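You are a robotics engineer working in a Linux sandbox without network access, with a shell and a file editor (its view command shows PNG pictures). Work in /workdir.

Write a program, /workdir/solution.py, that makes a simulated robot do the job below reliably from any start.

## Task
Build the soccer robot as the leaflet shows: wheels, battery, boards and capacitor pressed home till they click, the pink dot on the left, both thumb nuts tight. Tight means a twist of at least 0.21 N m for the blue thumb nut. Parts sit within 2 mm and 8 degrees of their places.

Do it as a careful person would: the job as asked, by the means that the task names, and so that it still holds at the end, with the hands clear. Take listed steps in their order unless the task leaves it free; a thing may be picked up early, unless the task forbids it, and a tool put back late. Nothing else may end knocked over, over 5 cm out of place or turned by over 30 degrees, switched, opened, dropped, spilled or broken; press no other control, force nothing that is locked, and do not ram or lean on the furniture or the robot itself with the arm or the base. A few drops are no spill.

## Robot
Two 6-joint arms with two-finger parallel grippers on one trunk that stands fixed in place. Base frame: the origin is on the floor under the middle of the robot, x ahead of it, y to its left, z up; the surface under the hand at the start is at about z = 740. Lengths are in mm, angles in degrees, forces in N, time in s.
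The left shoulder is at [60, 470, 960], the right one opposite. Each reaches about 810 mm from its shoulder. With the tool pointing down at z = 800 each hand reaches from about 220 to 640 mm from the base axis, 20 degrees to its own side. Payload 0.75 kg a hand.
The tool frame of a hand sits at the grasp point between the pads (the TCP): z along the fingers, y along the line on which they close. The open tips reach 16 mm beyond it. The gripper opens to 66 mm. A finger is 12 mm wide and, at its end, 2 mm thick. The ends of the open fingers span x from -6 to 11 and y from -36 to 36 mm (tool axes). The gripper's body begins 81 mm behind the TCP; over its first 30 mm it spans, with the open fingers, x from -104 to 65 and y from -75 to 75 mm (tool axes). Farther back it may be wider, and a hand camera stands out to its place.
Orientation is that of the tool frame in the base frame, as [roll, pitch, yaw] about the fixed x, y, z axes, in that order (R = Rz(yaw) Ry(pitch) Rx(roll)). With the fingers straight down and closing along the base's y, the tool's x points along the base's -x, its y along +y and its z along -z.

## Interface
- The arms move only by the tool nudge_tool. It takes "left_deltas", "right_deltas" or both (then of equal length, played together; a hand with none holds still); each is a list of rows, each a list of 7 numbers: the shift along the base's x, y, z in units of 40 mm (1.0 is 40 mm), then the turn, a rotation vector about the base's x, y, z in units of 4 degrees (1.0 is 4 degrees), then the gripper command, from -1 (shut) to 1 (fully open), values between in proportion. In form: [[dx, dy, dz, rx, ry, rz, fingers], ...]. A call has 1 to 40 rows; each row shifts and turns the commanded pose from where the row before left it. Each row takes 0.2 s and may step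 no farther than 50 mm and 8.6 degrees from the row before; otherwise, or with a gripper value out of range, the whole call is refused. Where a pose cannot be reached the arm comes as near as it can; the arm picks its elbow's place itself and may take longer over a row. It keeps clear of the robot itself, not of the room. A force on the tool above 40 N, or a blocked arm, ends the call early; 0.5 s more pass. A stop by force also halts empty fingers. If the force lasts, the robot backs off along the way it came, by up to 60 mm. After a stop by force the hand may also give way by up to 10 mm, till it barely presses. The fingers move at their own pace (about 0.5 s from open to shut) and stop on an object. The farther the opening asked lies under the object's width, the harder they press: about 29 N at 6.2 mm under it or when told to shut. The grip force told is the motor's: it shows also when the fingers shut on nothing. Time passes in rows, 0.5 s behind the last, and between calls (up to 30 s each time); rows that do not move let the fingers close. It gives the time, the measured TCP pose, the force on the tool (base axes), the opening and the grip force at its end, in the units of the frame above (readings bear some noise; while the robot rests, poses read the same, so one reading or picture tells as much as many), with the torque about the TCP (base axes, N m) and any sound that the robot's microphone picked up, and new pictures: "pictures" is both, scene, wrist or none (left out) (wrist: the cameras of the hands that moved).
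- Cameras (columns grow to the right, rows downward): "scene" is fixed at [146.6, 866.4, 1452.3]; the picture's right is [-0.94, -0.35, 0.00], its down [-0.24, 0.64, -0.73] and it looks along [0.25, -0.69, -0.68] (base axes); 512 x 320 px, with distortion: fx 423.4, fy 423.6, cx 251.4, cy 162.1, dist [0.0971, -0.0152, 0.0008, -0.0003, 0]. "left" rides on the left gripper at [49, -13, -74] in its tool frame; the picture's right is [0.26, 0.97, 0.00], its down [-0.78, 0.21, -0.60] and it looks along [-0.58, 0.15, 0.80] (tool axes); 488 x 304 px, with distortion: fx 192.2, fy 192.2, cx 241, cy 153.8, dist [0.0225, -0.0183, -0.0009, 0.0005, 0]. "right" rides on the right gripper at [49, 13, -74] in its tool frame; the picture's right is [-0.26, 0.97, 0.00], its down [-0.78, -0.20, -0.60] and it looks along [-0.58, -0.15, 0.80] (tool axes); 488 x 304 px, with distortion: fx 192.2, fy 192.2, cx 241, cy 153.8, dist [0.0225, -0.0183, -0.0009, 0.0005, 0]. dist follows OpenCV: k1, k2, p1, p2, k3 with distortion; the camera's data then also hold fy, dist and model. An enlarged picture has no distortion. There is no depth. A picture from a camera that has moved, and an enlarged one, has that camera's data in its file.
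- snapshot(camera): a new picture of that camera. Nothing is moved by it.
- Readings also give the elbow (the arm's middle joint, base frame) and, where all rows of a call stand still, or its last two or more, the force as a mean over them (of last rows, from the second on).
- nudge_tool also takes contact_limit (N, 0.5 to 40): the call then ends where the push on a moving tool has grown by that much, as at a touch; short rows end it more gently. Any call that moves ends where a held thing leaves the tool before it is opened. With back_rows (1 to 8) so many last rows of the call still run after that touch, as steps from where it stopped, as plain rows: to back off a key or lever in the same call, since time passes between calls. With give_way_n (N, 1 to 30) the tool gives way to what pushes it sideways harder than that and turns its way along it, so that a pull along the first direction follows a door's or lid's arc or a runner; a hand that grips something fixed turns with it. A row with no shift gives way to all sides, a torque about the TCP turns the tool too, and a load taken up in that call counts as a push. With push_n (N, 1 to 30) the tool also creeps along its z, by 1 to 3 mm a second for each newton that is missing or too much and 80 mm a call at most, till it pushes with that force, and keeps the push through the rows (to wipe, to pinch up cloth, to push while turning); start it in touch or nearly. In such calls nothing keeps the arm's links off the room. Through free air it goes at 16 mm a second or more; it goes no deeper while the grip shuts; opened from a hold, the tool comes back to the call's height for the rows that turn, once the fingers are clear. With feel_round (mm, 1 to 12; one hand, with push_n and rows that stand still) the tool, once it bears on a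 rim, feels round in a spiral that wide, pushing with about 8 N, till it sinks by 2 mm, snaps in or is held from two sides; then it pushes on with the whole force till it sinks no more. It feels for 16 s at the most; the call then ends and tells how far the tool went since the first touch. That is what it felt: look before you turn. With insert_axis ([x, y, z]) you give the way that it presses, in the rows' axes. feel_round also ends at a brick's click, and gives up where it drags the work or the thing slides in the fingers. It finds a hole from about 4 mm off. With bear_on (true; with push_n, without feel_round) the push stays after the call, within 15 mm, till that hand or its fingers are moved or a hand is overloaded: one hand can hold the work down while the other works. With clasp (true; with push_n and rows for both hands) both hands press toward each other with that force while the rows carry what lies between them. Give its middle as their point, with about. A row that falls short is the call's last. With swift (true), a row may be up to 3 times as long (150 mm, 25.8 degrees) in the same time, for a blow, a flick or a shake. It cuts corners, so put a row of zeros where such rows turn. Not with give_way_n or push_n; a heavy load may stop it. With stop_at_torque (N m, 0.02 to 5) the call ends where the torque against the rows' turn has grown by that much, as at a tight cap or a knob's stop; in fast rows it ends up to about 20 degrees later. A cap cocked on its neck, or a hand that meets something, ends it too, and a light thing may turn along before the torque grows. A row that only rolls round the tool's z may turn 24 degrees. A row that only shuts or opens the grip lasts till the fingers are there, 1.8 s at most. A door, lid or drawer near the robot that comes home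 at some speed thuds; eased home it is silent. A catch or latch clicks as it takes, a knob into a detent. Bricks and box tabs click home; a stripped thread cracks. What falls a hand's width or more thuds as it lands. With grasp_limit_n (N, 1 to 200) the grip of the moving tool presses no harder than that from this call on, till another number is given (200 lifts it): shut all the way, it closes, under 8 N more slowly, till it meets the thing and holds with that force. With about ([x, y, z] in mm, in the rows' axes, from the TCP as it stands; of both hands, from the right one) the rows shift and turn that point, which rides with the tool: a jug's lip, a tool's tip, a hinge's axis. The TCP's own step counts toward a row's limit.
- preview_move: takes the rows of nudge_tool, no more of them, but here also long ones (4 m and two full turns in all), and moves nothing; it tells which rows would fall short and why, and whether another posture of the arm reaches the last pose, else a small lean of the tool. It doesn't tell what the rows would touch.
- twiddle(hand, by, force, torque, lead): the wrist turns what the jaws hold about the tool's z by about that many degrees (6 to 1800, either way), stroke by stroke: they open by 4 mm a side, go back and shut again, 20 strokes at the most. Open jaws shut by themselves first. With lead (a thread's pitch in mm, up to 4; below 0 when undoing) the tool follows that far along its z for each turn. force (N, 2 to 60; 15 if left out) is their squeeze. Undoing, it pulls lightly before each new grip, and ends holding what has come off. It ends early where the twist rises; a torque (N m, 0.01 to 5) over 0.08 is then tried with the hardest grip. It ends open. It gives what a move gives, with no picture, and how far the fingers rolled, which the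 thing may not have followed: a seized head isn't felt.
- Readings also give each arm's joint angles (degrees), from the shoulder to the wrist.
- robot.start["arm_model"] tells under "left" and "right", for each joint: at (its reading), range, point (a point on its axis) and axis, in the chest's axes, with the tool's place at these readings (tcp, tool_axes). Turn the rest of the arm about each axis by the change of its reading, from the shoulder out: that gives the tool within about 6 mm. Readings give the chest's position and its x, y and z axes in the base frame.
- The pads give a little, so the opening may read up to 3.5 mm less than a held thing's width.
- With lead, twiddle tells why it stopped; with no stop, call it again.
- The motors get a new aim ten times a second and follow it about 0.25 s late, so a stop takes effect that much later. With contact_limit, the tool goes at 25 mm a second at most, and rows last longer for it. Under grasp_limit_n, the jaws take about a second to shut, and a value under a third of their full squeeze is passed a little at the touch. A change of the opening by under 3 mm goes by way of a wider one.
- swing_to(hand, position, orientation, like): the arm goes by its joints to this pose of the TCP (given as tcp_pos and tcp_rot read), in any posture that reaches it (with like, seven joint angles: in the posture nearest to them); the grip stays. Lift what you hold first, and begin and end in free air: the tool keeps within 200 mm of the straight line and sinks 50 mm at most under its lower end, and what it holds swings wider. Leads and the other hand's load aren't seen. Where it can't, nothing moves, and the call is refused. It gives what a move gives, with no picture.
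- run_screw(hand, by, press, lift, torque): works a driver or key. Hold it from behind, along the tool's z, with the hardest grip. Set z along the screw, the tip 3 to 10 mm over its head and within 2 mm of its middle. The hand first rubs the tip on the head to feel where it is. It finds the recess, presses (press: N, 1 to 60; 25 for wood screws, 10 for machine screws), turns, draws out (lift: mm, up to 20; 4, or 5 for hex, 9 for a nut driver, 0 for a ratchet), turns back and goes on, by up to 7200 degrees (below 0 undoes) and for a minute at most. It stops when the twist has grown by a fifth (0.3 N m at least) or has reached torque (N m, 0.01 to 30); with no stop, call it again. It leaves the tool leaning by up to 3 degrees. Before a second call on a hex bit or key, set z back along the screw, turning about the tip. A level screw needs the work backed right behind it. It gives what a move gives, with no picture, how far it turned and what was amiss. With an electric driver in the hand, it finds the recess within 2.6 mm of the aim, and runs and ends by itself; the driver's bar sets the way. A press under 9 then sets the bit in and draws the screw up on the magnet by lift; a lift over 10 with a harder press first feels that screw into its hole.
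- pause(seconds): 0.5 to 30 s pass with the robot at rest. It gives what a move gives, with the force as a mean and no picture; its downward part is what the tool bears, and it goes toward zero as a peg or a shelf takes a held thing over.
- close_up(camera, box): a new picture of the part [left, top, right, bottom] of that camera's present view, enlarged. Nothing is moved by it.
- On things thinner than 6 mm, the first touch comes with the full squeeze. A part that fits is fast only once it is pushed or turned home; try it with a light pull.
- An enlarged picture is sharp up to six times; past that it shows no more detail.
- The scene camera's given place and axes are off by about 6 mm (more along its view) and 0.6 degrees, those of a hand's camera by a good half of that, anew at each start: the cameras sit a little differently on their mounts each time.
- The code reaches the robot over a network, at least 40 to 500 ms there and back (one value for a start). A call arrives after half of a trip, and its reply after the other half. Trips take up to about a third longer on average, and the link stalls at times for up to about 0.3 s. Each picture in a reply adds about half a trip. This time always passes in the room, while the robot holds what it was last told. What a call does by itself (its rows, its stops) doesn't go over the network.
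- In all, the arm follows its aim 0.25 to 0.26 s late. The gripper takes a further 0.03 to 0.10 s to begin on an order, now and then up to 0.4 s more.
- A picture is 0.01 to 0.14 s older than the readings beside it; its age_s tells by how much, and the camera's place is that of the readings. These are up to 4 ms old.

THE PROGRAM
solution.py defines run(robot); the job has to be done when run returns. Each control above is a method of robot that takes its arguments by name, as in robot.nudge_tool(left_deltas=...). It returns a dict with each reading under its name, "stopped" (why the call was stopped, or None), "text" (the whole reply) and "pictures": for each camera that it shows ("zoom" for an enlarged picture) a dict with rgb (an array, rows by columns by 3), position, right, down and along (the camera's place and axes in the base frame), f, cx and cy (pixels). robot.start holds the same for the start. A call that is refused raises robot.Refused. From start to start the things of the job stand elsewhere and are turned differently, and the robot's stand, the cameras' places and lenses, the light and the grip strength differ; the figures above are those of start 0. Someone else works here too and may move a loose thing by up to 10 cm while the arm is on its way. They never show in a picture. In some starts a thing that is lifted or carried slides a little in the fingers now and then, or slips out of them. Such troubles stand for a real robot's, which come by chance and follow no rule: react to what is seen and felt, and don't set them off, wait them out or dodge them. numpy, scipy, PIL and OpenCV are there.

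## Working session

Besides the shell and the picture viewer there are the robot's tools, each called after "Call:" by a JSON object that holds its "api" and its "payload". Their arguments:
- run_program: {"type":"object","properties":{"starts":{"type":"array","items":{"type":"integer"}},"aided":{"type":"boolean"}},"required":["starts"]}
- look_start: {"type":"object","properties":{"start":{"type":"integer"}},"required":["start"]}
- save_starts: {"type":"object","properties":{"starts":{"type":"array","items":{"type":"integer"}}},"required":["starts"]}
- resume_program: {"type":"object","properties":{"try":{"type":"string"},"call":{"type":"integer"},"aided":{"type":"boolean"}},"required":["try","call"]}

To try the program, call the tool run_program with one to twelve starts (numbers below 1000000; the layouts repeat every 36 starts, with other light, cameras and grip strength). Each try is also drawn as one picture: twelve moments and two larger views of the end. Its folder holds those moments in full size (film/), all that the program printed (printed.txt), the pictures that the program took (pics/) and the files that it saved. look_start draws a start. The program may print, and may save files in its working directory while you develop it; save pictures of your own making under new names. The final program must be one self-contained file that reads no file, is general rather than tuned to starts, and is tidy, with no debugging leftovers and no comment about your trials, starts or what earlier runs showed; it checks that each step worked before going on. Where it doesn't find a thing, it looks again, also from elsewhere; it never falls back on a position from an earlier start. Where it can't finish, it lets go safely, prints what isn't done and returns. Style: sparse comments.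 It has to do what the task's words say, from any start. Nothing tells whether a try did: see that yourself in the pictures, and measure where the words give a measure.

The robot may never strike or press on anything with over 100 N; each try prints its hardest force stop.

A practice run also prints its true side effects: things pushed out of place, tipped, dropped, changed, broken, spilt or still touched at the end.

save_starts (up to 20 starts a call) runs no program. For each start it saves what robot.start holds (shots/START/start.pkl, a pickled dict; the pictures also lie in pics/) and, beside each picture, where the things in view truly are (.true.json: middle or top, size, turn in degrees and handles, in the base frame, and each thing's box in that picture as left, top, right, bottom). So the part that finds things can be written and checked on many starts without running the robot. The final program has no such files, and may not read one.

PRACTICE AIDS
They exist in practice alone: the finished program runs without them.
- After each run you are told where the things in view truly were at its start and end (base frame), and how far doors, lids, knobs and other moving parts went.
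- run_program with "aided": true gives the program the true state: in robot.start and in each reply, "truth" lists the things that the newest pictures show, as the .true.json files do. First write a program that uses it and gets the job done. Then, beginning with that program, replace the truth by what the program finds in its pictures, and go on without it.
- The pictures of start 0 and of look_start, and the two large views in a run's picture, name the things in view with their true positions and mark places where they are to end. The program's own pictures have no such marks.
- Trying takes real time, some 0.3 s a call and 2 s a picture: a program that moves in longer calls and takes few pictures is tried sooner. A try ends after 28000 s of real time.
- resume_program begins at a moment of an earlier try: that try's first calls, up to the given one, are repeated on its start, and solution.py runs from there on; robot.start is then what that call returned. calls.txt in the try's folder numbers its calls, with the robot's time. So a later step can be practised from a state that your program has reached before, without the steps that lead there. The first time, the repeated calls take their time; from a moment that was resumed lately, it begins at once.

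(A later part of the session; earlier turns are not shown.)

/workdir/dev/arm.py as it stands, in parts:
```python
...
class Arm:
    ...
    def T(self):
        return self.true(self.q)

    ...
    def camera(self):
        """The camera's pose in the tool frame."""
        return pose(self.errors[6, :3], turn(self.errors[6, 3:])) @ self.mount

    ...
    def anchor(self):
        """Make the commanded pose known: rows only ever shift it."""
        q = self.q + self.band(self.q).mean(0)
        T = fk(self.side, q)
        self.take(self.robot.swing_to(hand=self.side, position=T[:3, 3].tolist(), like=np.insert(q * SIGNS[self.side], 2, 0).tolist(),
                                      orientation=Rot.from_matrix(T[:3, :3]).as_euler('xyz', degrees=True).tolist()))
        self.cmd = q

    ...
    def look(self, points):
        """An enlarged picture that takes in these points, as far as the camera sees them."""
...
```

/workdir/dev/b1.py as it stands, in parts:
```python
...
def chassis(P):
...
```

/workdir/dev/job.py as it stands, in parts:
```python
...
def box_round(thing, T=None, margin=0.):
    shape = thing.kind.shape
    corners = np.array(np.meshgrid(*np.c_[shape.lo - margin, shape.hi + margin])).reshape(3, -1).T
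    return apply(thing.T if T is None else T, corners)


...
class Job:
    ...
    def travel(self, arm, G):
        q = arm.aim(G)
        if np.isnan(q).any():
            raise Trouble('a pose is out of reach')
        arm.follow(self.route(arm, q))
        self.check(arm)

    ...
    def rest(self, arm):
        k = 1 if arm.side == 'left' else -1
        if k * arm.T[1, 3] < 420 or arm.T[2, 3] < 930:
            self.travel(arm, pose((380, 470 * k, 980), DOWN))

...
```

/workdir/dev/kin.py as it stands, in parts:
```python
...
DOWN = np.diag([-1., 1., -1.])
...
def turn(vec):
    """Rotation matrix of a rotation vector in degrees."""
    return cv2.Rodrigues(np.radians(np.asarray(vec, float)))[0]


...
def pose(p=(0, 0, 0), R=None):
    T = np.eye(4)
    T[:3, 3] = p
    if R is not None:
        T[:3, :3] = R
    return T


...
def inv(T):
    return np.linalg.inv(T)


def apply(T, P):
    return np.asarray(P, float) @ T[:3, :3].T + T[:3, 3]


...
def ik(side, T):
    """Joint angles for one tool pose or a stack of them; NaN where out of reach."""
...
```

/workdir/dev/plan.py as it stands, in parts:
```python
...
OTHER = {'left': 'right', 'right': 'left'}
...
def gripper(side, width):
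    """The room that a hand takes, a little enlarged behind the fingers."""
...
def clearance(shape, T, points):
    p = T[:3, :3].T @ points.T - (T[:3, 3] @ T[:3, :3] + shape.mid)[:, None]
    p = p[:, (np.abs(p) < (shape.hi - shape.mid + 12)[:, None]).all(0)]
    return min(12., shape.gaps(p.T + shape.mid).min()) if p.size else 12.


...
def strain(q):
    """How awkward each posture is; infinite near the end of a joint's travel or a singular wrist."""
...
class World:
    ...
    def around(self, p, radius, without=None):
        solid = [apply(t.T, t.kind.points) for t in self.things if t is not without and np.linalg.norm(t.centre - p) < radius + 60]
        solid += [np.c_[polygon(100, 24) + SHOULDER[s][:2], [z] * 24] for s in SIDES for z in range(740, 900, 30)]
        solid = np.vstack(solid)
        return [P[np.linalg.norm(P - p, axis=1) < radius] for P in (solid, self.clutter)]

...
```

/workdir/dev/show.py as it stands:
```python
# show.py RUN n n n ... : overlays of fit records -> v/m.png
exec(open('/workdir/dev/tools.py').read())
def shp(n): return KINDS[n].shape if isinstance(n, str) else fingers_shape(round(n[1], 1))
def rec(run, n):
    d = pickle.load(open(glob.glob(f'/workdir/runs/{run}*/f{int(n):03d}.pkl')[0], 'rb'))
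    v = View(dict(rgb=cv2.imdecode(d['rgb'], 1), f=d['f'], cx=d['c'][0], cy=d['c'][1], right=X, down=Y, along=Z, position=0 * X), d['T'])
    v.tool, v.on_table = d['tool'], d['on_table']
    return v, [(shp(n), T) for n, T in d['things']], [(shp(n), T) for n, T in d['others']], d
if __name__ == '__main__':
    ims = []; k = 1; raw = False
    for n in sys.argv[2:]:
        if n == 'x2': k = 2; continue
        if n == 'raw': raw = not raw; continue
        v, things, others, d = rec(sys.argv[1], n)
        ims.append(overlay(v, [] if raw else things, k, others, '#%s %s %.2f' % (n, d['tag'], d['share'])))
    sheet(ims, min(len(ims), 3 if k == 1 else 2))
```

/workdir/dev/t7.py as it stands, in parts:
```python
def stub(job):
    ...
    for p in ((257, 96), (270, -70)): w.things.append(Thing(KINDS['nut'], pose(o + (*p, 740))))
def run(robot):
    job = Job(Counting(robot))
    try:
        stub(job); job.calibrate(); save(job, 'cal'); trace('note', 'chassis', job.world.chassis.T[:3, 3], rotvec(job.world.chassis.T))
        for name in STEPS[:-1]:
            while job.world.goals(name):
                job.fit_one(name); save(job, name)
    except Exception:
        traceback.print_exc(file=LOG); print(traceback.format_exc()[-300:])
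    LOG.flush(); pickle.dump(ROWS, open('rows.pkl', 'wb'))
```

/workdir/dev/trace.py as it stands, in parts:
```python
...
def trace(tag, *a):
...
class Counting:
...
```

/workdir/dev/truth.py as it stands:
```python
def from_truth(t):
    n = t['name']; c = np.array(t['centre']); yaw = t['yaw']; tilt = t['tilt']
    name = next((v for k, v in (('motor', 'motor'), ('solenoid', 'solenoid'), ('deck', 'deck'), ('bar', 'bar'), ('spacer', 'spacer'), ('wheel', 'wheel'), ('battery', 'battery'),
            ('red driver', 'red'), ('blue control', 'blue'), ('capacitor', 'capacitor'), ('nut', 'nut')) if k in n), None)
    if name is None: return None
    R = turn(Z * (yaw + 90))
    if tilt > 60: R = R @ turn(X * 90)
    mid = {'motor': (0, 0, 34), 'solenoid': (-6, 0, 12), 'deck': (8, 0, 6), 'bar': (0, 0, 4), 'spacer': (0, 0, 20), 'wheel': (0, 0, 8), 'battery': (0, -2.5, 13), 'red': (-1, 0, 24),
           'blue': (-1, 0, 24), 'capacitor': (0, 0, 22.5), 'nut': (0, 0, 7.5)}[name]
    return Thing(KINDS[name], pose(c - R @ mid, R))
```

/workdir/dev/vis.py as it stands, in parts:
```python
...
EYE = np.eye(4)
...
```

```bash
cd /workdir && sed -n '13,$p' runs/017_start0/log.txt | cut -c1-170
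```

```text
95 SAVED cal call 36
95 chassis [445.9  37.8 776.5] [-0.  -0.   0.4]
95 WAY solenoid left 0.0 True None [ 0.   0.  -1.   3.   0.  21.6]
109 #13 find 0.69 moved [-2.6 -2.1  1.6] [-0.  -0.1  0.8] sd 0.66
111 #14 find 0.81 moved [-0.  -0.1  0.8] [-0.  0. -0.] sd 0.3
118 gripped solenoid 24.4 26.0 [-1.8  0.3 -1.1  0.3  0.4  0.2]
120 #15 feel 0.93 moved [2.2 0.2 1. ] [-0.2 -0.  -0.2] sd 0.45
120 WAY solenoid left 1.2 True None [-0.  -0.  -1.   5.2 -0.2 22.6]
126 #16 sight 0.89 moved [0.5 0.7 0.5] [-0.  -0.2  0. ] sd 0.22
126 #17 feel 0.91 moved [-0.  -0.   0.4] [-0.1 -0.  -0.1] sd 0.8
126 align [-0.6 -0.4 -3.4] [-0.  -0.4  0.2]
133 #18 sight 0.90 moved [0.4 0.2 0.3] [ 0.  -0.2 -0. ] sd 0.2
133 #19 feel 0.91 moved [-0.  -0.   0.1] [-0.  -0.1  0.1] sd 0.8
133 align [-0.6 -0.6  0.2] [0. 0. 0.]
139 #20 sight 0.88 moved [0.3 0.4 0.5] [ 0.1 -0.2  0. ] sd 0.2
139 #21 feel 0.89 moved [ 0.  0. -0.] [-0.1 -0.2  0.1] sd 0.79
139 align [ 0.6 -0.8  0.4] [-0.1 -0.   0.2]
145 #22 sight 0.87 moved [0.4 0.6 0.3] [ 0.  -0.2 -0. ] sd 0.2
145 #23 feel 0.87 moved [-0.   0.   0.1] [-0. -0. -0.] sd 0.81
145 align [ 0.4 -1.3  1.7] [-0.4 -0.2  0.1]
152 down 9.1 [-1.  -0.4  0.   0.1  0.1 -0.1] [-1.7  1.4  1.7] 
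154 down 5.7 [-1.   0.4 -0.   0.1 -0.  -0.1] [-1.9  2.9  3.6] 
155 down 5.3 [-1.   0.3 -0.   0.   0.2 -0.2] [ 3.  -2.2  5.7] 
157 push 6 [-0.2 -1.2  2.4 -0.1 -0.2  0. ] [ 1.3 -1.3  9.9]  None
158 push 12 [-0.2 -1.2  2.6 -0.1 -0.2  0. ] [ 3.7 -5.9 17.7]  None
160 push 18 [-0.2 -1.3  2.7 -0.1 -0.2  0. ] [-2.5  3.9 19.9]  None
161 push 24 [-0.3 -1.3  2.8 -0.2 -0.2  0. ] [ 0.4 -0.4 25.1]  None
163 push 30 [ 0.1 -1.5  2.8 -0.2 -0.2  0. ] [-0.1  1.6 26.8]  None
170 #24 sight 0.88 moved [-0.1  0.6  0.5] [ 0.2 -0.4 -0.9] sd 0.14
170 #25 after 0.48 moved [-0.5 -0.2 -0.8] [0.1 1.  0.4] sd 1.88
170 SAVED solenoid call 82
170 WAY motor left 6.2 True None [-0.9  0.  -0.5  5.9  0.  32.4]
180 #26 find 0.85 moved [-1.5 -5.5  3.2] [-0.2  0.1 -0. ] sd 5.0
182 #27 find 0.80 moved [-0.3  0.8  0.2] [-0.1  0.   0. ] sd 2.0
188 gripped motor 24.1 25 [-0.5 -0.1  0.6 -0.   0.  -0.1]
191 #28 feel 0.78 moved [-0.6  0.4 -0.2] [-0.1 -0.3  0.2] sd 1.0
191 WAY motor left 2.6 True None [-0.9  0.  -0.5  6.1  0.4 31.8]
201 #29 sight 0.93 moved [ 0.4 -0.5  0.9] [ 0.1 -0.1 -0.8] sd 0.14
201 #30 feel 0.87 moved [ 0.1 -0.  -0.2] [-0.  -0.6  0. ] sd 1.13
201 align [-0.1 -1.7 -3.1] [-0.4  0.4 -0.8]
207 #31 sight 0.92 moved [ 0.7 -0.8  1. ] [ 0.2 -0.1 -0.9] sd 0.13
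207 #32 feel 0.86 moved [ 0.1  0.  -0.2] [ 0.1 -0.9 -0.1] sd 1.08
207 align [-0.2 -1.4 -0.1] [-0.7  0.7 -0.2]
213 #33 sight 0.92 moved [ 0.6 -0.6  1.1] [ 0.2 -0.1 -0.8] sd 0.13
213 #34 feel 0.83 moved [ 0.  -0.1 -0.1] [-0.  -0.3  0.1] sd 1.07
213 align [-0.4 -1.   1.3] [-0.5  0.5  0. ]
219 #35 sight 0.92 moved [ 0.5 -0.8  1.1] [ 0.2 -0.  -0.9] sd 0.13
219 #36 feel 0.82 moved [-0.   0.1  0. ] [ 0. -0. -0.] sd 1.06
219 align [ 0.7 -1.   0.4] [ 0.  -0.   0.1]
227 down 16.1 [ 0.6 -0.9  0.  -0.3 -0.1  0.2] [-10.8   7.6   1.9] 
228 down 14.2 [-1.1 -0.2  0.   0.1  0.4  0.2] [ 2.  -0.8  1.5] 
230 down 13.3 [-1.  -0.2  0.   0.1  0.4  0.2] [-0.6  1.2  1.7] 
231 down 10.1 [-0.3 -0.7  0.  -0.   0.1  0.1] [-11.7   8.4   2.3] 
232 down 4.8 [-0.5 -1.3  0.  -0.3 -0.1 -0.1] [-10.7   8.2   2.5] 
234 down 4.3 [-1.7  0.  -0.   0.1  0.3 -0.3] [ 6.1 -0.9  6.7] 
235 push 6 [-2.1 -0.4 -3.1  0.2  0.3 -0.3] [ 3.6 -0.9 10.5]  None
237 push 12 [-2.2 -1.3 -0.7  0.2  0.1 -0.4] [ 6.2 -1.7 14.9]  None
238 push 18 [-2.6 -3.7  3.4 -0.  -0.4 -1. ] [ 2.9  0.6 18.4]  None
240 push 24 [-2.6 -4.2  3.7 -0.1 -0.6 -1.3] [ 3.7  1.  25.5]  None
242 push 30 [-2.5 -4.8  3.8 -0.2 -0.8 -1.4] [ 7.2 -0.3 29.7]  None
248 #37 sight 0.91 moved [ 1.3 -0.5  1.2] [-0.   0.1  0.1] sd 0.17
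248 #38 after 0.80 moved [-0.3 -0.3 -2.6] [ 1.5 -1.5  0.2] sd 2.41
248 SAVED motor call 130
248 WAY motor left 6.8 None right [ 0.   0.  -1.   3.   0.  34.1]
270 #39 find 0.88 moved [-3.7 -0.5  0.1] [-0.  -0.1  0. ] sd 5.0
272 #40 find 0.89 moved [ 0.1 -0.1  0.5] [ 0.2 -0.2  0. ] sd 2.0
279 gripped motor 24.1 25 [ 0.6  0.5  0.9  0.4 -0.1 -0.1]
281 #41 feel 0.89 moved [-1.1  0.3 -1. ] [-0.5 -0.7 -0. ] sd 1.0
281 WAY motor left 6.8 None right [-0.  -0.  -1.   1.9 -0.3 33. ]
308 #42 meet 0.67 moved [1.6 0.7 0.2] [ 0.8 -0.1 -0.2] sd 1.38
311 #43 meet 0.66 moved [ 0.2 -0.4  0.5] [ 0.2 -0.3 -0.6] sd 0.93
316 taken 24.1 25 [-0.3 -0.3  0.5  0.1  0.1 -0.1]
326 #44 feel 0.81 moved [ 0.3 -1.2 -1.8] [0.  0.3 0.2] sd 1.06
326 WAY motor right 7.5 False None [-0.  -1.  -0.  -1.3  6.9 22.2]
344 down 12.6 [-1.  -0.2  0.   0.3  0.2  0. ] [1.1 0.6 2.5] 
346 down 9.8 [ 0.8 -0.9  0.   0.  -0.2  0. ] [0.4 1.6 2.8] 
347 down 4.6 [0.2 0.2 0.  0.1 0.1 0.1] [-3.6 -8.4  0.8] 
348 down 1.6 [ 0.7  0.7  0.   0.2 -0.1  0.2] [ -4.4 -10.8   3.6] 
350 down 1.3 [-0.8 -3.3  0.  -0.4  0.  -0.2] [-1.  -0.3  3.9] 
351 push 4 [-1.1 -3.6 -1.2 -0.5  0.1 -0.2] [ 3.5 10.8 12.5]  None
358 WAY motor left 1.5 True None [-1.   0.  -0.   8.6  0.  22.5]
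378 #45 find 0.56 moved [-1.3 -4.5  0.1] [ 0.  -0.1  1. ] sd 0.58
381 #46 find 0.54 moved [ 0.  -0.1  0.4] [ 0.  -0.1  0.1] sd 0.4
387 gripped motor 24.1 25 [ 0.2  1.1 -0.3  0.1 -0.2 -0.1]
390 #47 feel 0.65 moved [-0.5  0.2  1.8] [ 0.   1.3 -0. ] sd 3.0
390 WAY motor left 0.4 True None [-1.   0.  -0.  10.6 -0.2 23.3]
401 #48 sight 0.89 moved [0.5 0.6 0.2] [ 0.3 -0.2  0. ] sd 0.24
401 #49 feel 0.83 moved [ 0.2  0.  -0.1] [-0.   0.4 -0.4] sd 0.92
401 align [ 1.4  1.  -3.6] [ 0.8 -0.5 -0.4]
406 #50 sight 0.87 moved [0.2 0.4 0.2] [ 0.2 -0.2  0. ] sd 0.23
406 #51 feel 0.84 moved [ 0.1  0.  -0.1] [0.  0.1 0.1] sd 0.92
406 align [-0.3  0.2  0.2] [ 0.1 -0.1  0.1]
409 down 13.4 [ 1.6 -1.8  0.  -0.2 -0.3 -0.3] [-2.4  3.7  1.2] 
410 down 10.8 [ 0.9 -0.6  0.  -0.1 -0.  -0.1] [-7.5 12.7  2.3] 
412 down 5.7 [-0.6  0.3 -0.   0.3 -0.1 -0.2] [-3.7  4.5  1.9] 
413 down 5.2 [-1.2  1.  -0.   0.4  0.1 -0.2] [-0.1  2.1  3.3] 
414 push 6 [ 0.1 -1.2  0.9  0.1 -0.2 -0.2] [-3.3  6.1  8. ]  None
416 push 12 [-0.  -1.2  1.2  0.2 -0.1 -0.1] [  7.2 -10.6  17.1]  None
417 push 18 [ 0.  -1.3  1.3  0.1 -0.  -0.1] [ 5.2 -6.6 20.7]  None
419 push 24 [ 0.4 -1.7  2.9  0.   0.  -0. ] [ 0.6  0.8 21.3]  None
420 push 30 [ 0.7 -2.   3.3 -0.  -0.1  0.1] [ 5.3 -6.5 25.2]  None
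428 #52 sight 0.91 moved [-0.3  0.3  0.3] [ 0.4 -0.4 -1.1] sd 0.17
428 #53 after 0.83 moved [-0.3  0.1 -0.8] [-2.1  1.5 -0.1] sd 2.55
428 SAVED motor call 196
428 WAY motor left 8.3 None right [ 0.   0.  -1.   3.   0.  34.1]
444 #54 find 0.81 moved [-2.6 -3.4  0.2] [ 0.1 -0.1  0. ] sd 5.0
446 #55 find 0.78 moved [0.2 0.4 0.3] [ 0. -0.  0.] sd 2.0
450 gripped motor 24.1 25 [-0.2 -0.4  0.1 -0.2  0.2 -0. ]
452 #56 feel 0.86 moved [ 0.6  0.3 -1.2] [-0.3 -0.8 -0. ] sd 1.0
452 WAY motor left 8.7 None right [-0.  -0.  -1.   3.6 -0.3 32.9]
472 #57 meet 0.22 moved [-0.3  0.1  0.8] [-0.1 -0.3  0.2] sd 0.94
475 #58 meet 0.22 moved [-0.1  0.1  0. ] [ 0.  -0.3 -0.1] sd 0.65
481 taken 24.1 25 [-1.6 -0.2  0.5  0.  -0.3  0.6]
490 #59 feel 0.73 moved [ 1.  -1.3 -1.9] [0.1 1.6 0.5] sd 1.21
490 WAY motor right 2.4 True None [ -0.    1.    0.2  -1.3 -10.7  32.8]
499 #60 sight 0.46 moved [2.1 1.1 0.4] [ 0.2 -0.3  0. ] sd 0.31
499 #61 feel 0.72 moved [-0.1 -0.   0.2] [0.1 0.9 0.3] sd 0.87
499 align [ 3.4  1.1 -2.7] [0.6 0.4 0.8]
505 #62 sight 0.50 moved [ 2.1  1.2 -0.1] [ 0.1 -0.4 -0.1] sd 0.3
505 #63 feel 0.72 moved [-0.  -0.1  0.1] [0.  0.  0.2] sd 0.87
505 align [ 1.3 -0.9 -0.4] [-0.3 -0.2 -0.2]
511 #64 sight 0.50 moved [ 1.9  1.4 -0.3] [ 0.2 -0.3 -0.2] sd 0.32
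511 #65 feel 0.72 moved [-0.  -0.   0.1] [0. 0. 0.] sd 0.87
511 align [-0.7 -0.6 -2.3] [ 0.3  0.2 -0.3]
518 #66 sight 0.25 moved [0.5 0.1 0.4] [-0.1 -0.  -0.5] sd 0.33
518 #67 feel 0.70 moved [-0.  0.  0.] [-0.  -0.1 -0.1] sd 2.48
518 align [-1.9 -2.7  1.7] [-0.1 -0.   0.3]
525 down 15.8 [-0.5 -1.2  0.  -0.3  0.2  0.1] [1.5 2.6 2.7] 
527 down 11.7 [-0.3  0.1 -0.  -0.1  0.   0.2] [ -7.  -12.    1.9] 
528 down 11.8 [-2.1 -1.8  0.  -0.3  0.4 -0.1] [-11.4 -18.1   2.1] 
530 push 6 [-1.8  0.7  0.3  0.3 -0.1  0.1] [ 5.5  6.1 10.5]  None
531 push 12 [-1.7  0.3  0.7 -0.1  0.   0.2] [ 3.4  4.6 14.6]  None
533 push 18 [-1.4  0.9  1.1  0.1 -0.   0.1] [ 7.2  8.3 19. ]  None
534 push 24 [-1.   1.2  2.2  0.2  0.2 -0. ] [ 6.2  6.2 22.4]  None
536   ~ stops so far: 1, the hardest at 40 N | stopped in row 3 (right hand): the force on the tool passed its limit at 40 N (the readings are from after the stop); the c
536 push 30 [-2.1  0.8  3.5 -0.1  0.3 -0.2] [-5.1 -9.3  1.3]  stopped in row 3 (right hand): the force on the tool passed its limit at 40 N (the readings are from after t
537   ~ stops so far: 1, the hardest at 40 N
539   ~ stops so far: 1, the hardest at 40 N
541   ~ stops so far: 1, the hardest at 40 N
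543   ~ stops so far: 1, the hardest at 40 N
543 #68 sight 0.41 moved [ 2.1  1.1 -0.7] [ 0.1 -0.2  0.1] sd 0.38
543 #69 after 0.69 moved [ 0.2 -0.   0. ] [-1.5 -1.  -1.5] sd 2.53
543 SAVED motor call 252
543 WAY motor left 11.6 False None [ 0.6  0.  -0.8 -7.8  0.  30.2]
563   ~ stops so far: 1, the hardest at 40 N
567   ~ stops so far: 1, the hardest at 40 N
567 #70 find 0.76 moved [-4.7 -1.5 -0.6] [ 0.1 -0.1  0. ] sd 5.0
570   ~ stops so far: 1, the hardest at 40 N
570 #71 find 0.88 moved [ 0.4  0.2 -0.3] [-0.1 -0.4 -0. ] sd 2.0
572   ~ stops so far: 1, the hardest at 40 N
574   ~ stops so far: 1, the hardest at 40 N
575   ~ stops so far: 1, the hardest at 40 N
576   ~ stops so far: 1, the hardest at 40 N
576 gripped motor 23.7 25 [-0.  -0.1  2.4  0.1 -0.2  0.2]
579   ~ stops so far: 1, the hardest at 40 N
579 #72 feel 0.84 moved [ 1.3  0.4 -2.2] [ 0.1 -0.2  0.1] sd 1.0
579 WAY motor left 11.2 False None [ 0.6 -0.  -0.8 -7.4  0.4 27.6]
591   ~ stops so far: 1, the hardest at 40 N
592   ~ stops so far: 1, the hardest at 40 N
594   ~ stops so far: 1, the hardest at 40 N
594 down 10.9 [-0.4 -1.1  0.  -0.4 -0.2  0. ] [0.9 0.6 1.4] 
595   ~ stops so far: 1, the hardest at 40 N
595 down 5.7 [ 1.3 -0.4  0.  -0.4 -0.5  0.1] [-1.  -1.   2.4] 
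596   ~ stops so far: 1, the hardest at 40 N
596 down 3.3 [-2.3 -1.2  0.  -0.2  0.1 -0.2] [-7.  -3.5  5.3] 
598   ~ stops so far: 1, the hardest at 40 N
598 down 3.0 [-2.8 -1.5  0.  -0.2  0.3 -0.2] [2.  0.8 6.2] 
599   ~ stops so far: 1, the hardest at 40 N
599 push 4 [-3.  -1.1 -2.7 -0.1  0.4 -0.2] [-0.8  0.  12.2]  None
600   ~ stops so far: 1, the hardest at 40 N
602   ~ stops so far: 1, the hardest at 40 N
604   ~ stops so far: 1, the hardest at 40 N
606   ~ stops so far: 1, the hardest at 40 N
606 WAY motor left 2.3 True None [ 0.9  0.   0.3 -9.1  0.  25.4]
615   ~ stops so far: 1, the hardest at 40 N
615 #73 find 0.73 moved [2.7 6.7 1.1] [-0.  -0.   1.2] sd 0.5
618   ~ stops so far: 1, the hardest at 40 N
618 #74 find 0.71 moved [ 0.2 -0.5  0.7] [0.1 0.  0.1] sd 0.4
621   ~ stops so far: 1, the hardest at 40 N
622   ~ stops so far: 1, the hardest at 40 N
623   ~ stops so far: 1, the hardest at 40 N
623 gripped motor 23.7 25 [-0.6 -0.6  0.5 -0.   0.1 -0.2]
626   ~ stops so far: 1, the hardest at 40 N
626 #75 feel 0.78 moved [ 0.   0.5 -1.7] [0.  0.3 0. ] sd 0.98
626 WAY motor left 2.6 True None [ 0.9  0.   0.3 -7.5 -0.5 25.9]
635   ~ stops so far: 1, the hardest at 40 N
636   ~ stops so far: 1, the hardest at 40 N
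636 #76 sight 0.78 moved [ 0.1 -0.2  0.5] [ 0.2 -0.2 -0.9] sd 0.14
636 #77 feel 0.81 moved [-0.1 -0.1  0.5] [-0.   0.6 -0. ] sd 0.78
636 align [ 0.9 -2.6  0.7] [-1.2 -1.2 -1. ]
639   ~ stops so far: 1, the hardest at 40 N
640   ~ stops so far: 1, the hardest at 40 N
641   ~ stops so far: 1, the hardest at 40 N
643   ~ stops so far: 1, the hardest at 40 N
643 #78 sight 0.78 moved [ 0.1 -0.2  0.5] [ 0.2 -0.2 -0.9] sd 0.16
643 #79 feel 0.87 moved [-0.  0.  0.] [-0.   0.3 -0. ] sd 0.79
643 align [ 3.1 -3.5  5.9] [-1.2 -1.2  0.1]
645   ~ stops so far: 1, the hardest at 40 N
646   ~ stops so far: 1, the hardest at 40 N
648   ~ stops so far: 1, the hardest at 40 N
649   ~ stops so far: 1, the hardest at 40 N
649 #80 sight 0.79 moved [ 0.2 -0.2  0.2] [ 0.2 -0.2 -1. ] sd 0.15
649 #81 feel 0.84 moved [ 0.1  0.  -0. ] [-0.   0.1 -0. ] sd 0.78
649 align [ 1.2 -1.8  1.5] [-0.6 -0.6 -0.1]
651   ~ stops so far: 1, the hardest at 40 N
653   ~ stops so far: 1, the hardest at 40 N
654   ~ stops so far: 1, the hardest at 40 N
655   ~ stops so far: 1, the hardest at 40 N
655 #82 sight 0.81 moved [ 0.4 -0.1  0.7] [ 0.2 -0.1 -1. ] sd 0.15
655 #83 feel 0.82 moved [-0.1  0.   0.1] [ 0.  -0.1  0.1] sd 0.78
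655 align [ 1.8 -0.1  0.5] [-0.3 -0.3  0. ]
658   ~ stops so far: 1, the hardest at 40 N
659   ~ stops so far: 1, the hardest at 40 N
660   ~ stops so far: 1, the hardest at 40 N
662   ~ stops so far: 1, the hardest at 40 N
663   ~ stops so far: 1, the hardest at 40 N
663 down 13.8 [ 1.7 -1.4  0.  -0.5 -0.3 -0.3] [-4.1  4.9  4.1] 
664   ~ stops so far: 1, the hardest at 40 N
664 down 11.5 [ 1.5 -1.1  0.  -0.3 -0.3 -0. ] [-2.   1.9  4.4] 
666   ~ stops so far: 1, the hardest at 40 N
666 down 9.5 [ 1.5 -0.8  0.  -0.1 -0.4  0.1] [-3.1  2.5  5.3] 
667   ~ stops so far: 1, the hardest at 40 N
667 down 8.1 [ 1.2 -0.4  0.  -0.1 -0.3  0. ] [-5.4  5.9  7.3] 
669   ~ stops so far: 1, the hardest at 40 N
669 down 7.4 [ 0.9 -0.4  0.  -0.  -0.3  0. ] [-1.2  1.1  5.9] 
670   ~ stops so far: 1, the hardest at 40 N
670 push 6 [ 0.1 -1.  -4.1  0.2 -0.2 -0.2] [ 7.1 -6.9 15. ]  None
672   ~ stops so far: 1, the hardest at 40 N
672 push 12 [ 0.1 -1.2 -4.   0.1 -0.2 -0.2] [ 2.9 -2.4 19.3]  None
673   ~ stops so far: 1, the hardest at 40 N
673 push 18 [ 0.4 -1.5 -4.  -0.  -0.4 -0.1] [-5.3  4.7 21.2]  None
675   ~ stops so far: 1, the hardest at 40 N
675 push 24 [ 2.1 -2.9  0.3 -0.6 -0.5  0.5] [ 0.5 -2.4 22.8]  None
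676   ~ stops so far: 1, the hardest at 40 N
676 push 30 [ 1.9 -3.1  0.5 -0.7 -0.4  0.7] [ 13.  -13.8  33.8]  None
678   ~ stops so far: 1, the hardest at 40 N
679   ~ stops so far: 1, the hardest at 40 N
682   ~ stops so far: 1, the hardest at 40 N
684   ~ stops so far: 1, the hardest at 40 N
684 #84 sight 0.19 moved [-1.  -0.2  1.3] [ 0.  -0.   0.3] sd 0.42
684 #85 after 0.18 moved [ 0.  -0.3  0.3] [-0.1 -0.1  0.2] sd 2.65
684 SAVED motor call 320
684 WAY wheel left 3.7 True None [-0.6  0.  -0.8  5.2  0.  19.8]
693   ~ left hand out of reach, approached as far as the arm can: row 26 (row 26: the arm would meet the robot's body; short by 5.0 mm and 0.0 degrees) | stops so far: 1,
693 #86 find 0.48 moved [-2.9 -1.  -0. ] [ 0.2 -0.   2.1] sd 0.35
696   ~ stops so far: 1, the hardest at 40 N
696 #87 find 0.44 moved [-0.3  0.   0.6] [0.1 0.1 0.4] sd 0.24
Traceback (most recent call last):
  File "solution.py", line 1687, in run
    job.fit_one(name); save(job, name)
    ~~~~~~~~~~~^^^^^^
  File "solution.py", line 1557, in fit_one
    self.take(way.thing, way.hold)
    ~~~~~~~~~^^^^^^^^^^^^^^^^^^^^^
  File "solution.py", line 1426, in take
    raise Trouble('the %s is not where it was' % kind.name)
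<run_path>.Trouble: the wheel is not where it was
```

View /workdir/runs/017_start0/film.png

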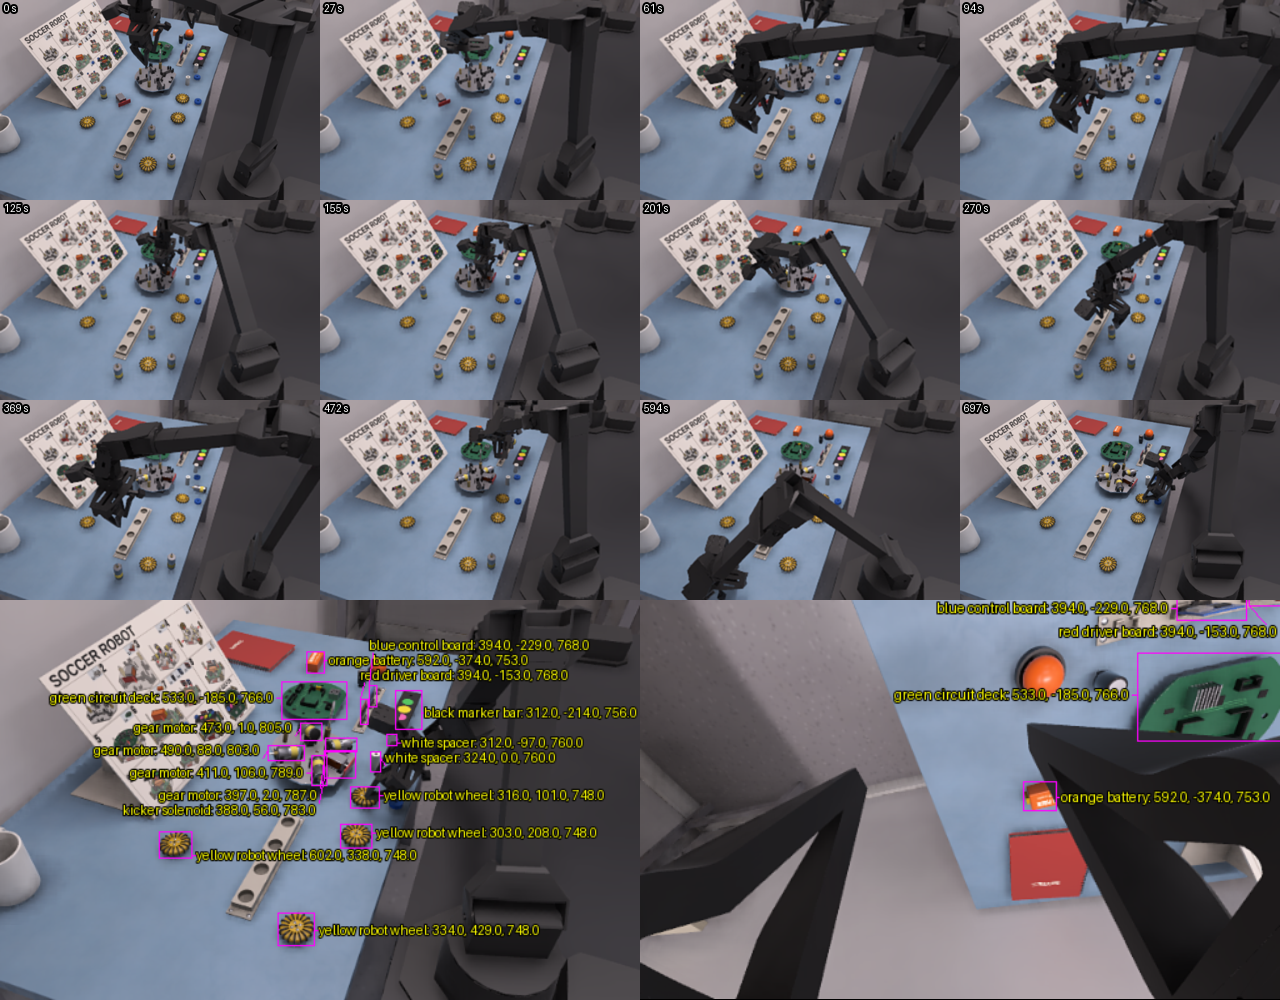

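```bash
cd /workdir && ./py dev/show.py 017_start0 raw 3 4 10 37 52 68 76 84 86
```

```text
(no output)
```

View /workdir/v/m.png

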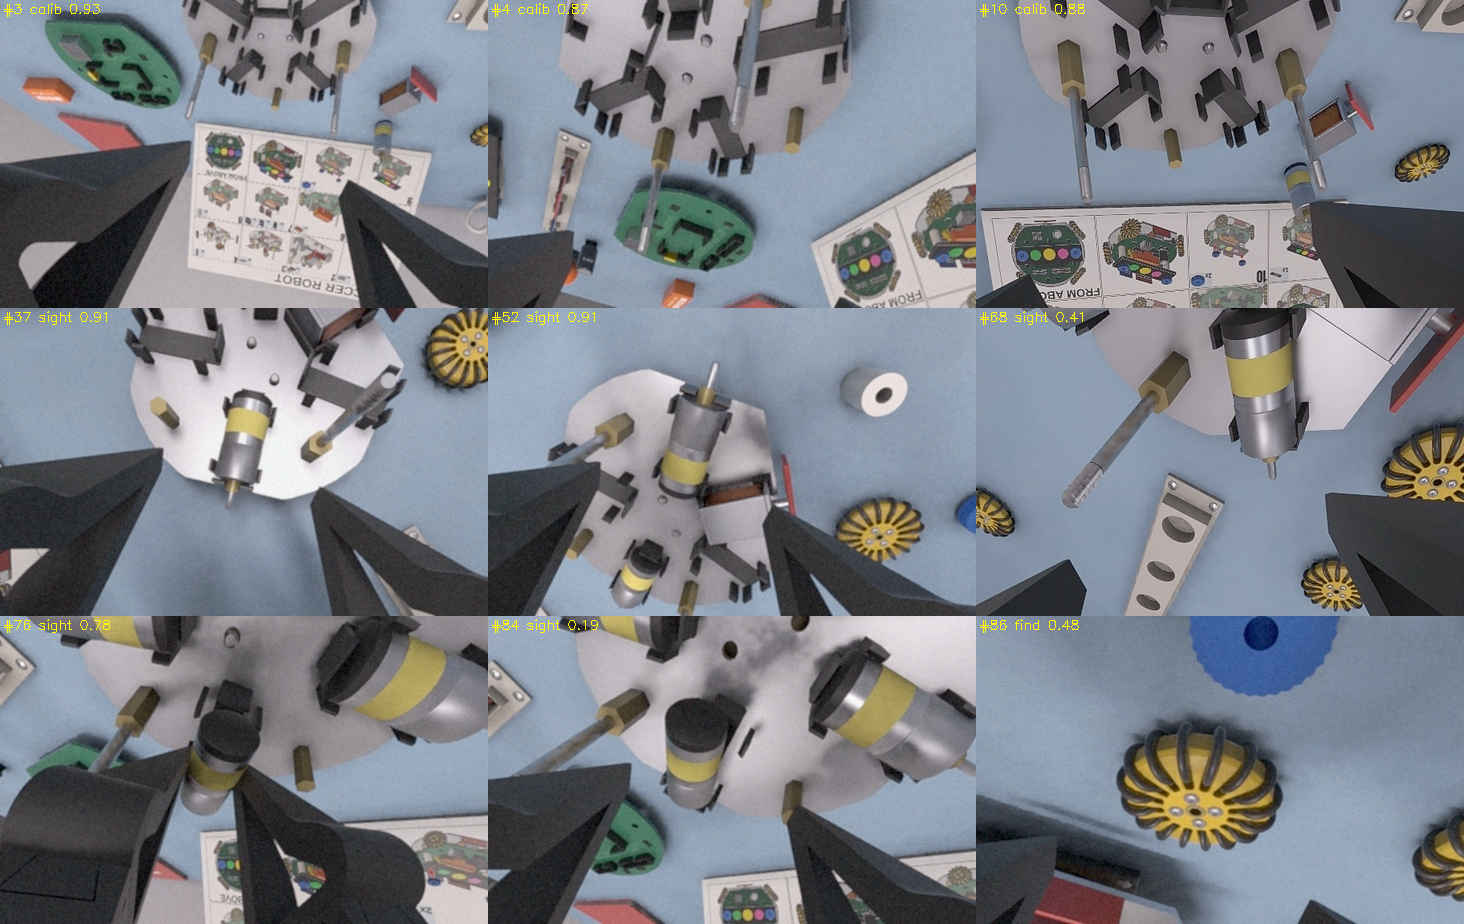

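```bash
cd /workdir && ls runs/017_start0/film; ls runs/0{03,04,05,06,07}_start0/pics | head -80 | tr '\n' ' '; cat > dev/t8.py <<'E'

def run(robot):
    job = Job(Counting(robot)); stub(job)
    for a in job.arms.values(): a.anchor()
    c = job.world.chassis.T[:3, 3] - 15 * Z
    L, R = job.arms['left'], job.arms['right']
    job.rest(R)
    n = 0
    for arm, az in ((L, -75), (L, -40), (R, 60)):
        if arm is R: job.rest(L)
        best = None
        for tilt in (100, 95, 90, 85, 80):
          for d in (190, 220, 250):
            for h in (850, 835, 865):
              for roll in (180, 90, -90, 0):
                Rm = turn(Z * az) @ turn(-Y * tilt) @ DOWN @ turn(Z * roll)
                eye = c - (turn(Z * az) @ X) * d; eye[2] = h - 35
                G = pose(eye - Rm @ arm.camera[:3, 3], Rm)
                p = apply(inv(G @ arm.camera), c); uv = p[:2] / p[2] * 192
                pts = np.vstack(job.world.around(G[:3, 3], 300))
                if strain(ik(arm.side, G)) < 20 and abs(uv[0]) < 180 and abs(uv[1]) < 110 and clearance(gripper(arm.side, 66), G, pts) > 10 and apply(G, gripper(arm.side, 66).tips)[:, 2].min() > 765:
                    k = (h - 35 - 760) / d + strain(ik(arm.side, G)) / 200
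                    if best is None or k < best[0]: best = k, G
        if best is None: print('none', az); continue
        job.travel(arm, best[1])
        v = arm.look(box_round(job.world.chassis, margin=10)); cv2.imwrite('side%d.png' % n, v.rgb[..., ::-1]); n += 1
        trace('side', v, [(job.world.chassis.kind.shape, job.world.chassis.T)], [], 0, EYE, EYE, np.eye(6))
E
sed -i 's/^def run(robot):/def run7(robot):/' dev/t7.py; sed -n '1,/^def run7/p' dev/t7.py | head -n -1 > dev/stub.py; sed -n '/^def run7/,$p' dev/t7.py | sed 's/run7/run/' > dev/t7n.py; mv dev/t7n.py dev/t7.py; ./mk truth.py stub.py t8.py
```

```text
00_0s.png
01_27s.png
02_61s.png
03_94s.png
04_125s.png
05_155s.png
06_201s.png
07_270s.png
08_369s.png
09_472s.png
10_594s.png
11_697s.png
runs/003_start0/pics: 000_left.json 000_left.png 000_right.json 000_right.png 000_scene.json 000_scene.png  runs/004_start0/pics: 000_left.json 000_left.png 000_right.json 000_right.png 000_scene.json 000_scene.png 003_right.json 003_right.png 004_scene.json 004_scene.png 005_zoom.json 005_zoom.png 006_zoom.json 006_zoom.png  runs/005_start0/pics: 000_left.json 000_left.png 000_right.json 000_right.png 000_scene.json 000_scene.png 003_right.json 003_right.png 004_zoom.json 004_zoom.png 005_zoom.json 005_zoom.png 007_zoom.json 007_zoom.png 008_zoom.json 008_zoom.png 010_right.json 010_right.png 011_zoom.json 011_zoom.png 012_zoom.json 012_zoom.png 013_zoom.json 013_zoom.png 015_zoom.json 015_zoom.png 017_right.json 017_right.png 018_zoom.json 018_zoom.png 019_zoom.json 019_zoom.png 020_zoom.json 020_zoom.png 021_zoom.json 021_zoom.png  runs/006_start0/pics: 000_left.json 000_left.png 000_right.json 000_right.png 000_scene.json 000_scene.png 003_right.json 003_right.png 004_zoom.json 004_zoom.png 006_zoom.json 006_zoom.png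 008_right.json 008_right.png 009_zoom.json 009_zoom.png 012_right.json 
```

Call:
{"api": "run_program", "payload": {"starts": [0], "aided": true}}

```text
start 0: the program ran to its end; ended at 14 s after 4 calls; force stops 0; side effects: none; picture: runs/018_start0/film.png
truly, at the start (base frame, mm): gear motor middle [363.0, 320.0, 774.0], turned -22.0 degrees; gear motor middle [266.0, 408.0, 774.0], turned 68.0 degrees; gear motor middle [402.0, 493.0, 774.0], turned 175.0 degrees; gear motor middle [614.0, 193.0, 774.0], turned 171.0 degrees; kicker solenoid middle [538.0, 191.0, 752.0], turned -128.0 degrees; green circuit deck middle [533.0, -185.0, 766.0], turned -90.0 degrees; black marker bar middle [312.0, -214.0, 756.0], turned -91.0 degrees; white spacer middle [324.0, 0.0, 760.0], turned 126.0 degrees; white spacer middle [312.0, -97.0, 760.0], turned -149.0 degrees; yellow robot wheel middle [316.0, 101.0, 748.0], turned 0.0 degrees; yellow robot wheel middle [303.0, 208.0, 748.0], turned -36.0 degrees; yellow robot wheel middle [334.0, 429.0, 748.0], turned -77.0 degrees; yellow robot wheel middle [602.0, 338.0, 748.0], turned 90.0 degrees; orange battery middle [592.0, -374.0, 753.0], turned -86.0 degrees; red driver board middle [394.0, -153.0, 768.0], turned -90.0 degrees; blue control board middle [394.0, -229.0, 768.0], turned -90.0 degrees
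truly, at the end (base frame, mm): gear motor middle [363.0, 320.0, 774.0], turned -22.0 degrees; gear motor middle [266.0, 408.0, 774.0], turned 68.0 degrees; gear motor middle [402.0, 493.0, 774.0], turned 175.0 degrees; gear motor middle [614.0, 193.0, 774.0], turned 171.0 degrees; kicker solenoid middle [538.0, 191.0, 752.0], turned -128.0 degrees; green circuit deck middle [533.0, -185.0, 766.0], turned -90.0 degrees; black marker bar middle [312.0, -214.0, 756.0], turned -91.0 degrees; white spacer middle [324.0, 0.0, 760.0], turned 126.0 degrees; white spacer middle [312.0, -97.0, 760.0], turned -149.0 degrees; yellow robot wheel middle [316.0, 101.0, 748.0], turned 0.0 degrees; yellow robot wheel middle [303.0, 208.0, 748.0], turned -36.0 degrees; yellow robot wheel middle [334.0, 429.0, 748.0], turned -77.0 degrees; yellow robot wheel middle [602.0, 338.0, 748.0], turned 90.0 degrees; orange battery middle [592.0, -374.0, 753.0], turned -86.0 degrees; red driver board middle [394.0, -153.0, 768.0], turned -90.0 degrees; blue control board middle [394.0, -229.0, 768.0], turned -90.0 degrees
none -75
none -40
none 60
```

```bash
cd /workdir && cat > dev/t8.py <<'E'

def side_poses(job):
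    c = job.world.chassis.T[:3, 3] - 15 * Z; rng = np.random.default_rng(0); out = []
    for arm, az0 in ((job.arms['left'], -90), (job.arms['left'], -20), (job.arms['right'], 60)):
        N = 60000; Rm = Rot.random(N, random_state=1).as_matrix()
        az = np.radians(az0 + rng.uniform(-25, 25, N)); d = rng.uniform(170, 300, N); h = rng.uniform(785, 850, N)
        eye = np.c_[c[0] - d * np.cos(az), c[1] - d * np.sin(az), h]
        G = np.tile(np.eye(4), (N, 1, 1)); G[:, :3, :3] = Rm; G[:, :3, 3] = eye - Rm @ arm.camera[:3, 3]
        p = (inv(G @ arm.camera) @ np.r_[c, 1])[:, :3]; uv = p[:, :2] / p[:, 2:] * 192
        s = strain(ik(arm.side, G)); low = (G[:, 2, :3] @ gripper(arm.side, 66).tips.T).min(1) + G[:, 2, 3]
        ok = (p[:, 2] > 0) & (s < 8) & (np.abs(uv[:, 0]) < 150) & (uv[:, 1] < -20) & (uv[:, 1] > -120) & (low > 765)
        pts = np.vstack(job.world.around(c, 600))
        for k in np.flatnonzero(ok)[np.argsort(((h - 770) / d)[ok])]:
            if clearance(gripper(arm.side, 66), G[k], pts) > 11: out.append((arm, G[k])); print(az0, eye[k].round(), s[k].round(1)); break
    return out
def run(robot):
    job = Job(Counting(robot)); stub(job)
    for a in job.arms.values(): a.anchor()
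    for n, (arm, G) in enumerate(side_poses(job)):
        job.rest(job.arms[OTHER[arm.side]]); job.travel(arm, G)
        v = arm.look(box_round(job.world.chassis, margin=10))
        trace('side', v, [(job.world.chassis.kind.shape, job.world.chassis.T)], [], 0, EYE, EYE, np.eye(6))
E
./mk truth.py stub.py t8.py
```

```text
(no output)
```

Call:
{"api": "run_program", "payload": {"starts": [0], "aided": true}}

```text
start 0: the program ran to its end; ended at 49 s after 11 calls; force stops 0; side effects: none; picture: runs/019_start0/film.png
truly, at the start (base frame, mm): gear motor middle [363.0, 320.0, 774.0], turned -22.0 degrees; gear motor middle [266.0, 408.0, 774.0], turned 68.0 degrees; gear motor middle [402.0, 493.0, 774.0], turned 175.0 degrees; gear motor middle [614.0, 193.0, 774.0], turned 171.0 degrees; kicker solenoid middle [538.0, 191.0, 752.0], turned -128.0 degrees; green circuit deck middle [533.0, -185.0, 766.0], turned -90.0 degrees; black marker bar middle [312.0, -214.0, 756.0], turned -91.0 degrees; white spacer middle [324.0, 0.0, 760.0], turned 126.0 degrees; white spacer middle [312.0, -97.0, 760.0], turned -149.0 degrees; yellow robot wheel middle [316.0, 101.0, 748.0], turned 0.0 degrees; yellow robot wheel middle [303.0, 208.0, 748.0], turned -36.0 degrees; yellow robot wheel middle [334.0, 429.0, 748.0], turned -77.0 degrees; yellow robot wheel middle [602.0, 338.0, 748.0], turned 90.0 degrees; orange battery middle [592.0, -374.0, 753.0], turned -86.0 degrees; red driver board middle [394.0, -153.0, 768.0], turned -90.0 degrees; blue control board middle [394.0, -229.0, 768.0], turned -90.0 degrees
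truly, at the end (base frame, mm): gear motor middle [363.0, 320.0, 774.0], turned -22.0 degrees; gear motor middle [266.0, 408.0, 774.0], turned 68.0 degrees; gear motor middle [402.0, 493.0, 774.0], turned 175.0 degrees; gear motor middle [614.0, 193.0, 774.0], turned 171.0 degrees; kicker solenoid middle [538.0, 191.0, 752.0], turned -128.0 degrees; green circuit deck middle [533.0, -185.0, 766.0], turned -90.0 degrees; black marker bar middle [312.0, -214.0, 756.0], turned -91.0 degrees; white spacer middle [324.0, 0.0, 760.0], turned 126.0 degrees; white spacer middle [312.0, -97.0, 760.0], turned -149.0 degrees; yellow robot wheel middle [316.0, 101.0, 748.0], turned 0.0 degrees; yellow robot wheel middle [303.0, 208.0, 748.0], turned -36.0 degrees; yellow robot wheel middle [334.0, 429.0, 748.0], turned -77.0 degrees; yellow robot wheel middle [602.0, 338.0, 748.0], turned 90.0 degrees; orange battery middle [592.0, -374.0, 753.0], turned -86.0 degrees; red driver board middle [394.0, -153.0, 768.0], turned -90.0 degrees; blue control board middle [394.0, -229.0, 768.0], turned -90.0 degrees
-90 [553. 309. 788.] 1.3
-20 [177.  70. 787.] 0.2
60 [ 248. -124.  796.] 0.2
```

```bash
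cd /workdir && ./py dev/show.py 019_start0 raw 1 2 3
```

```text
(no output)
```

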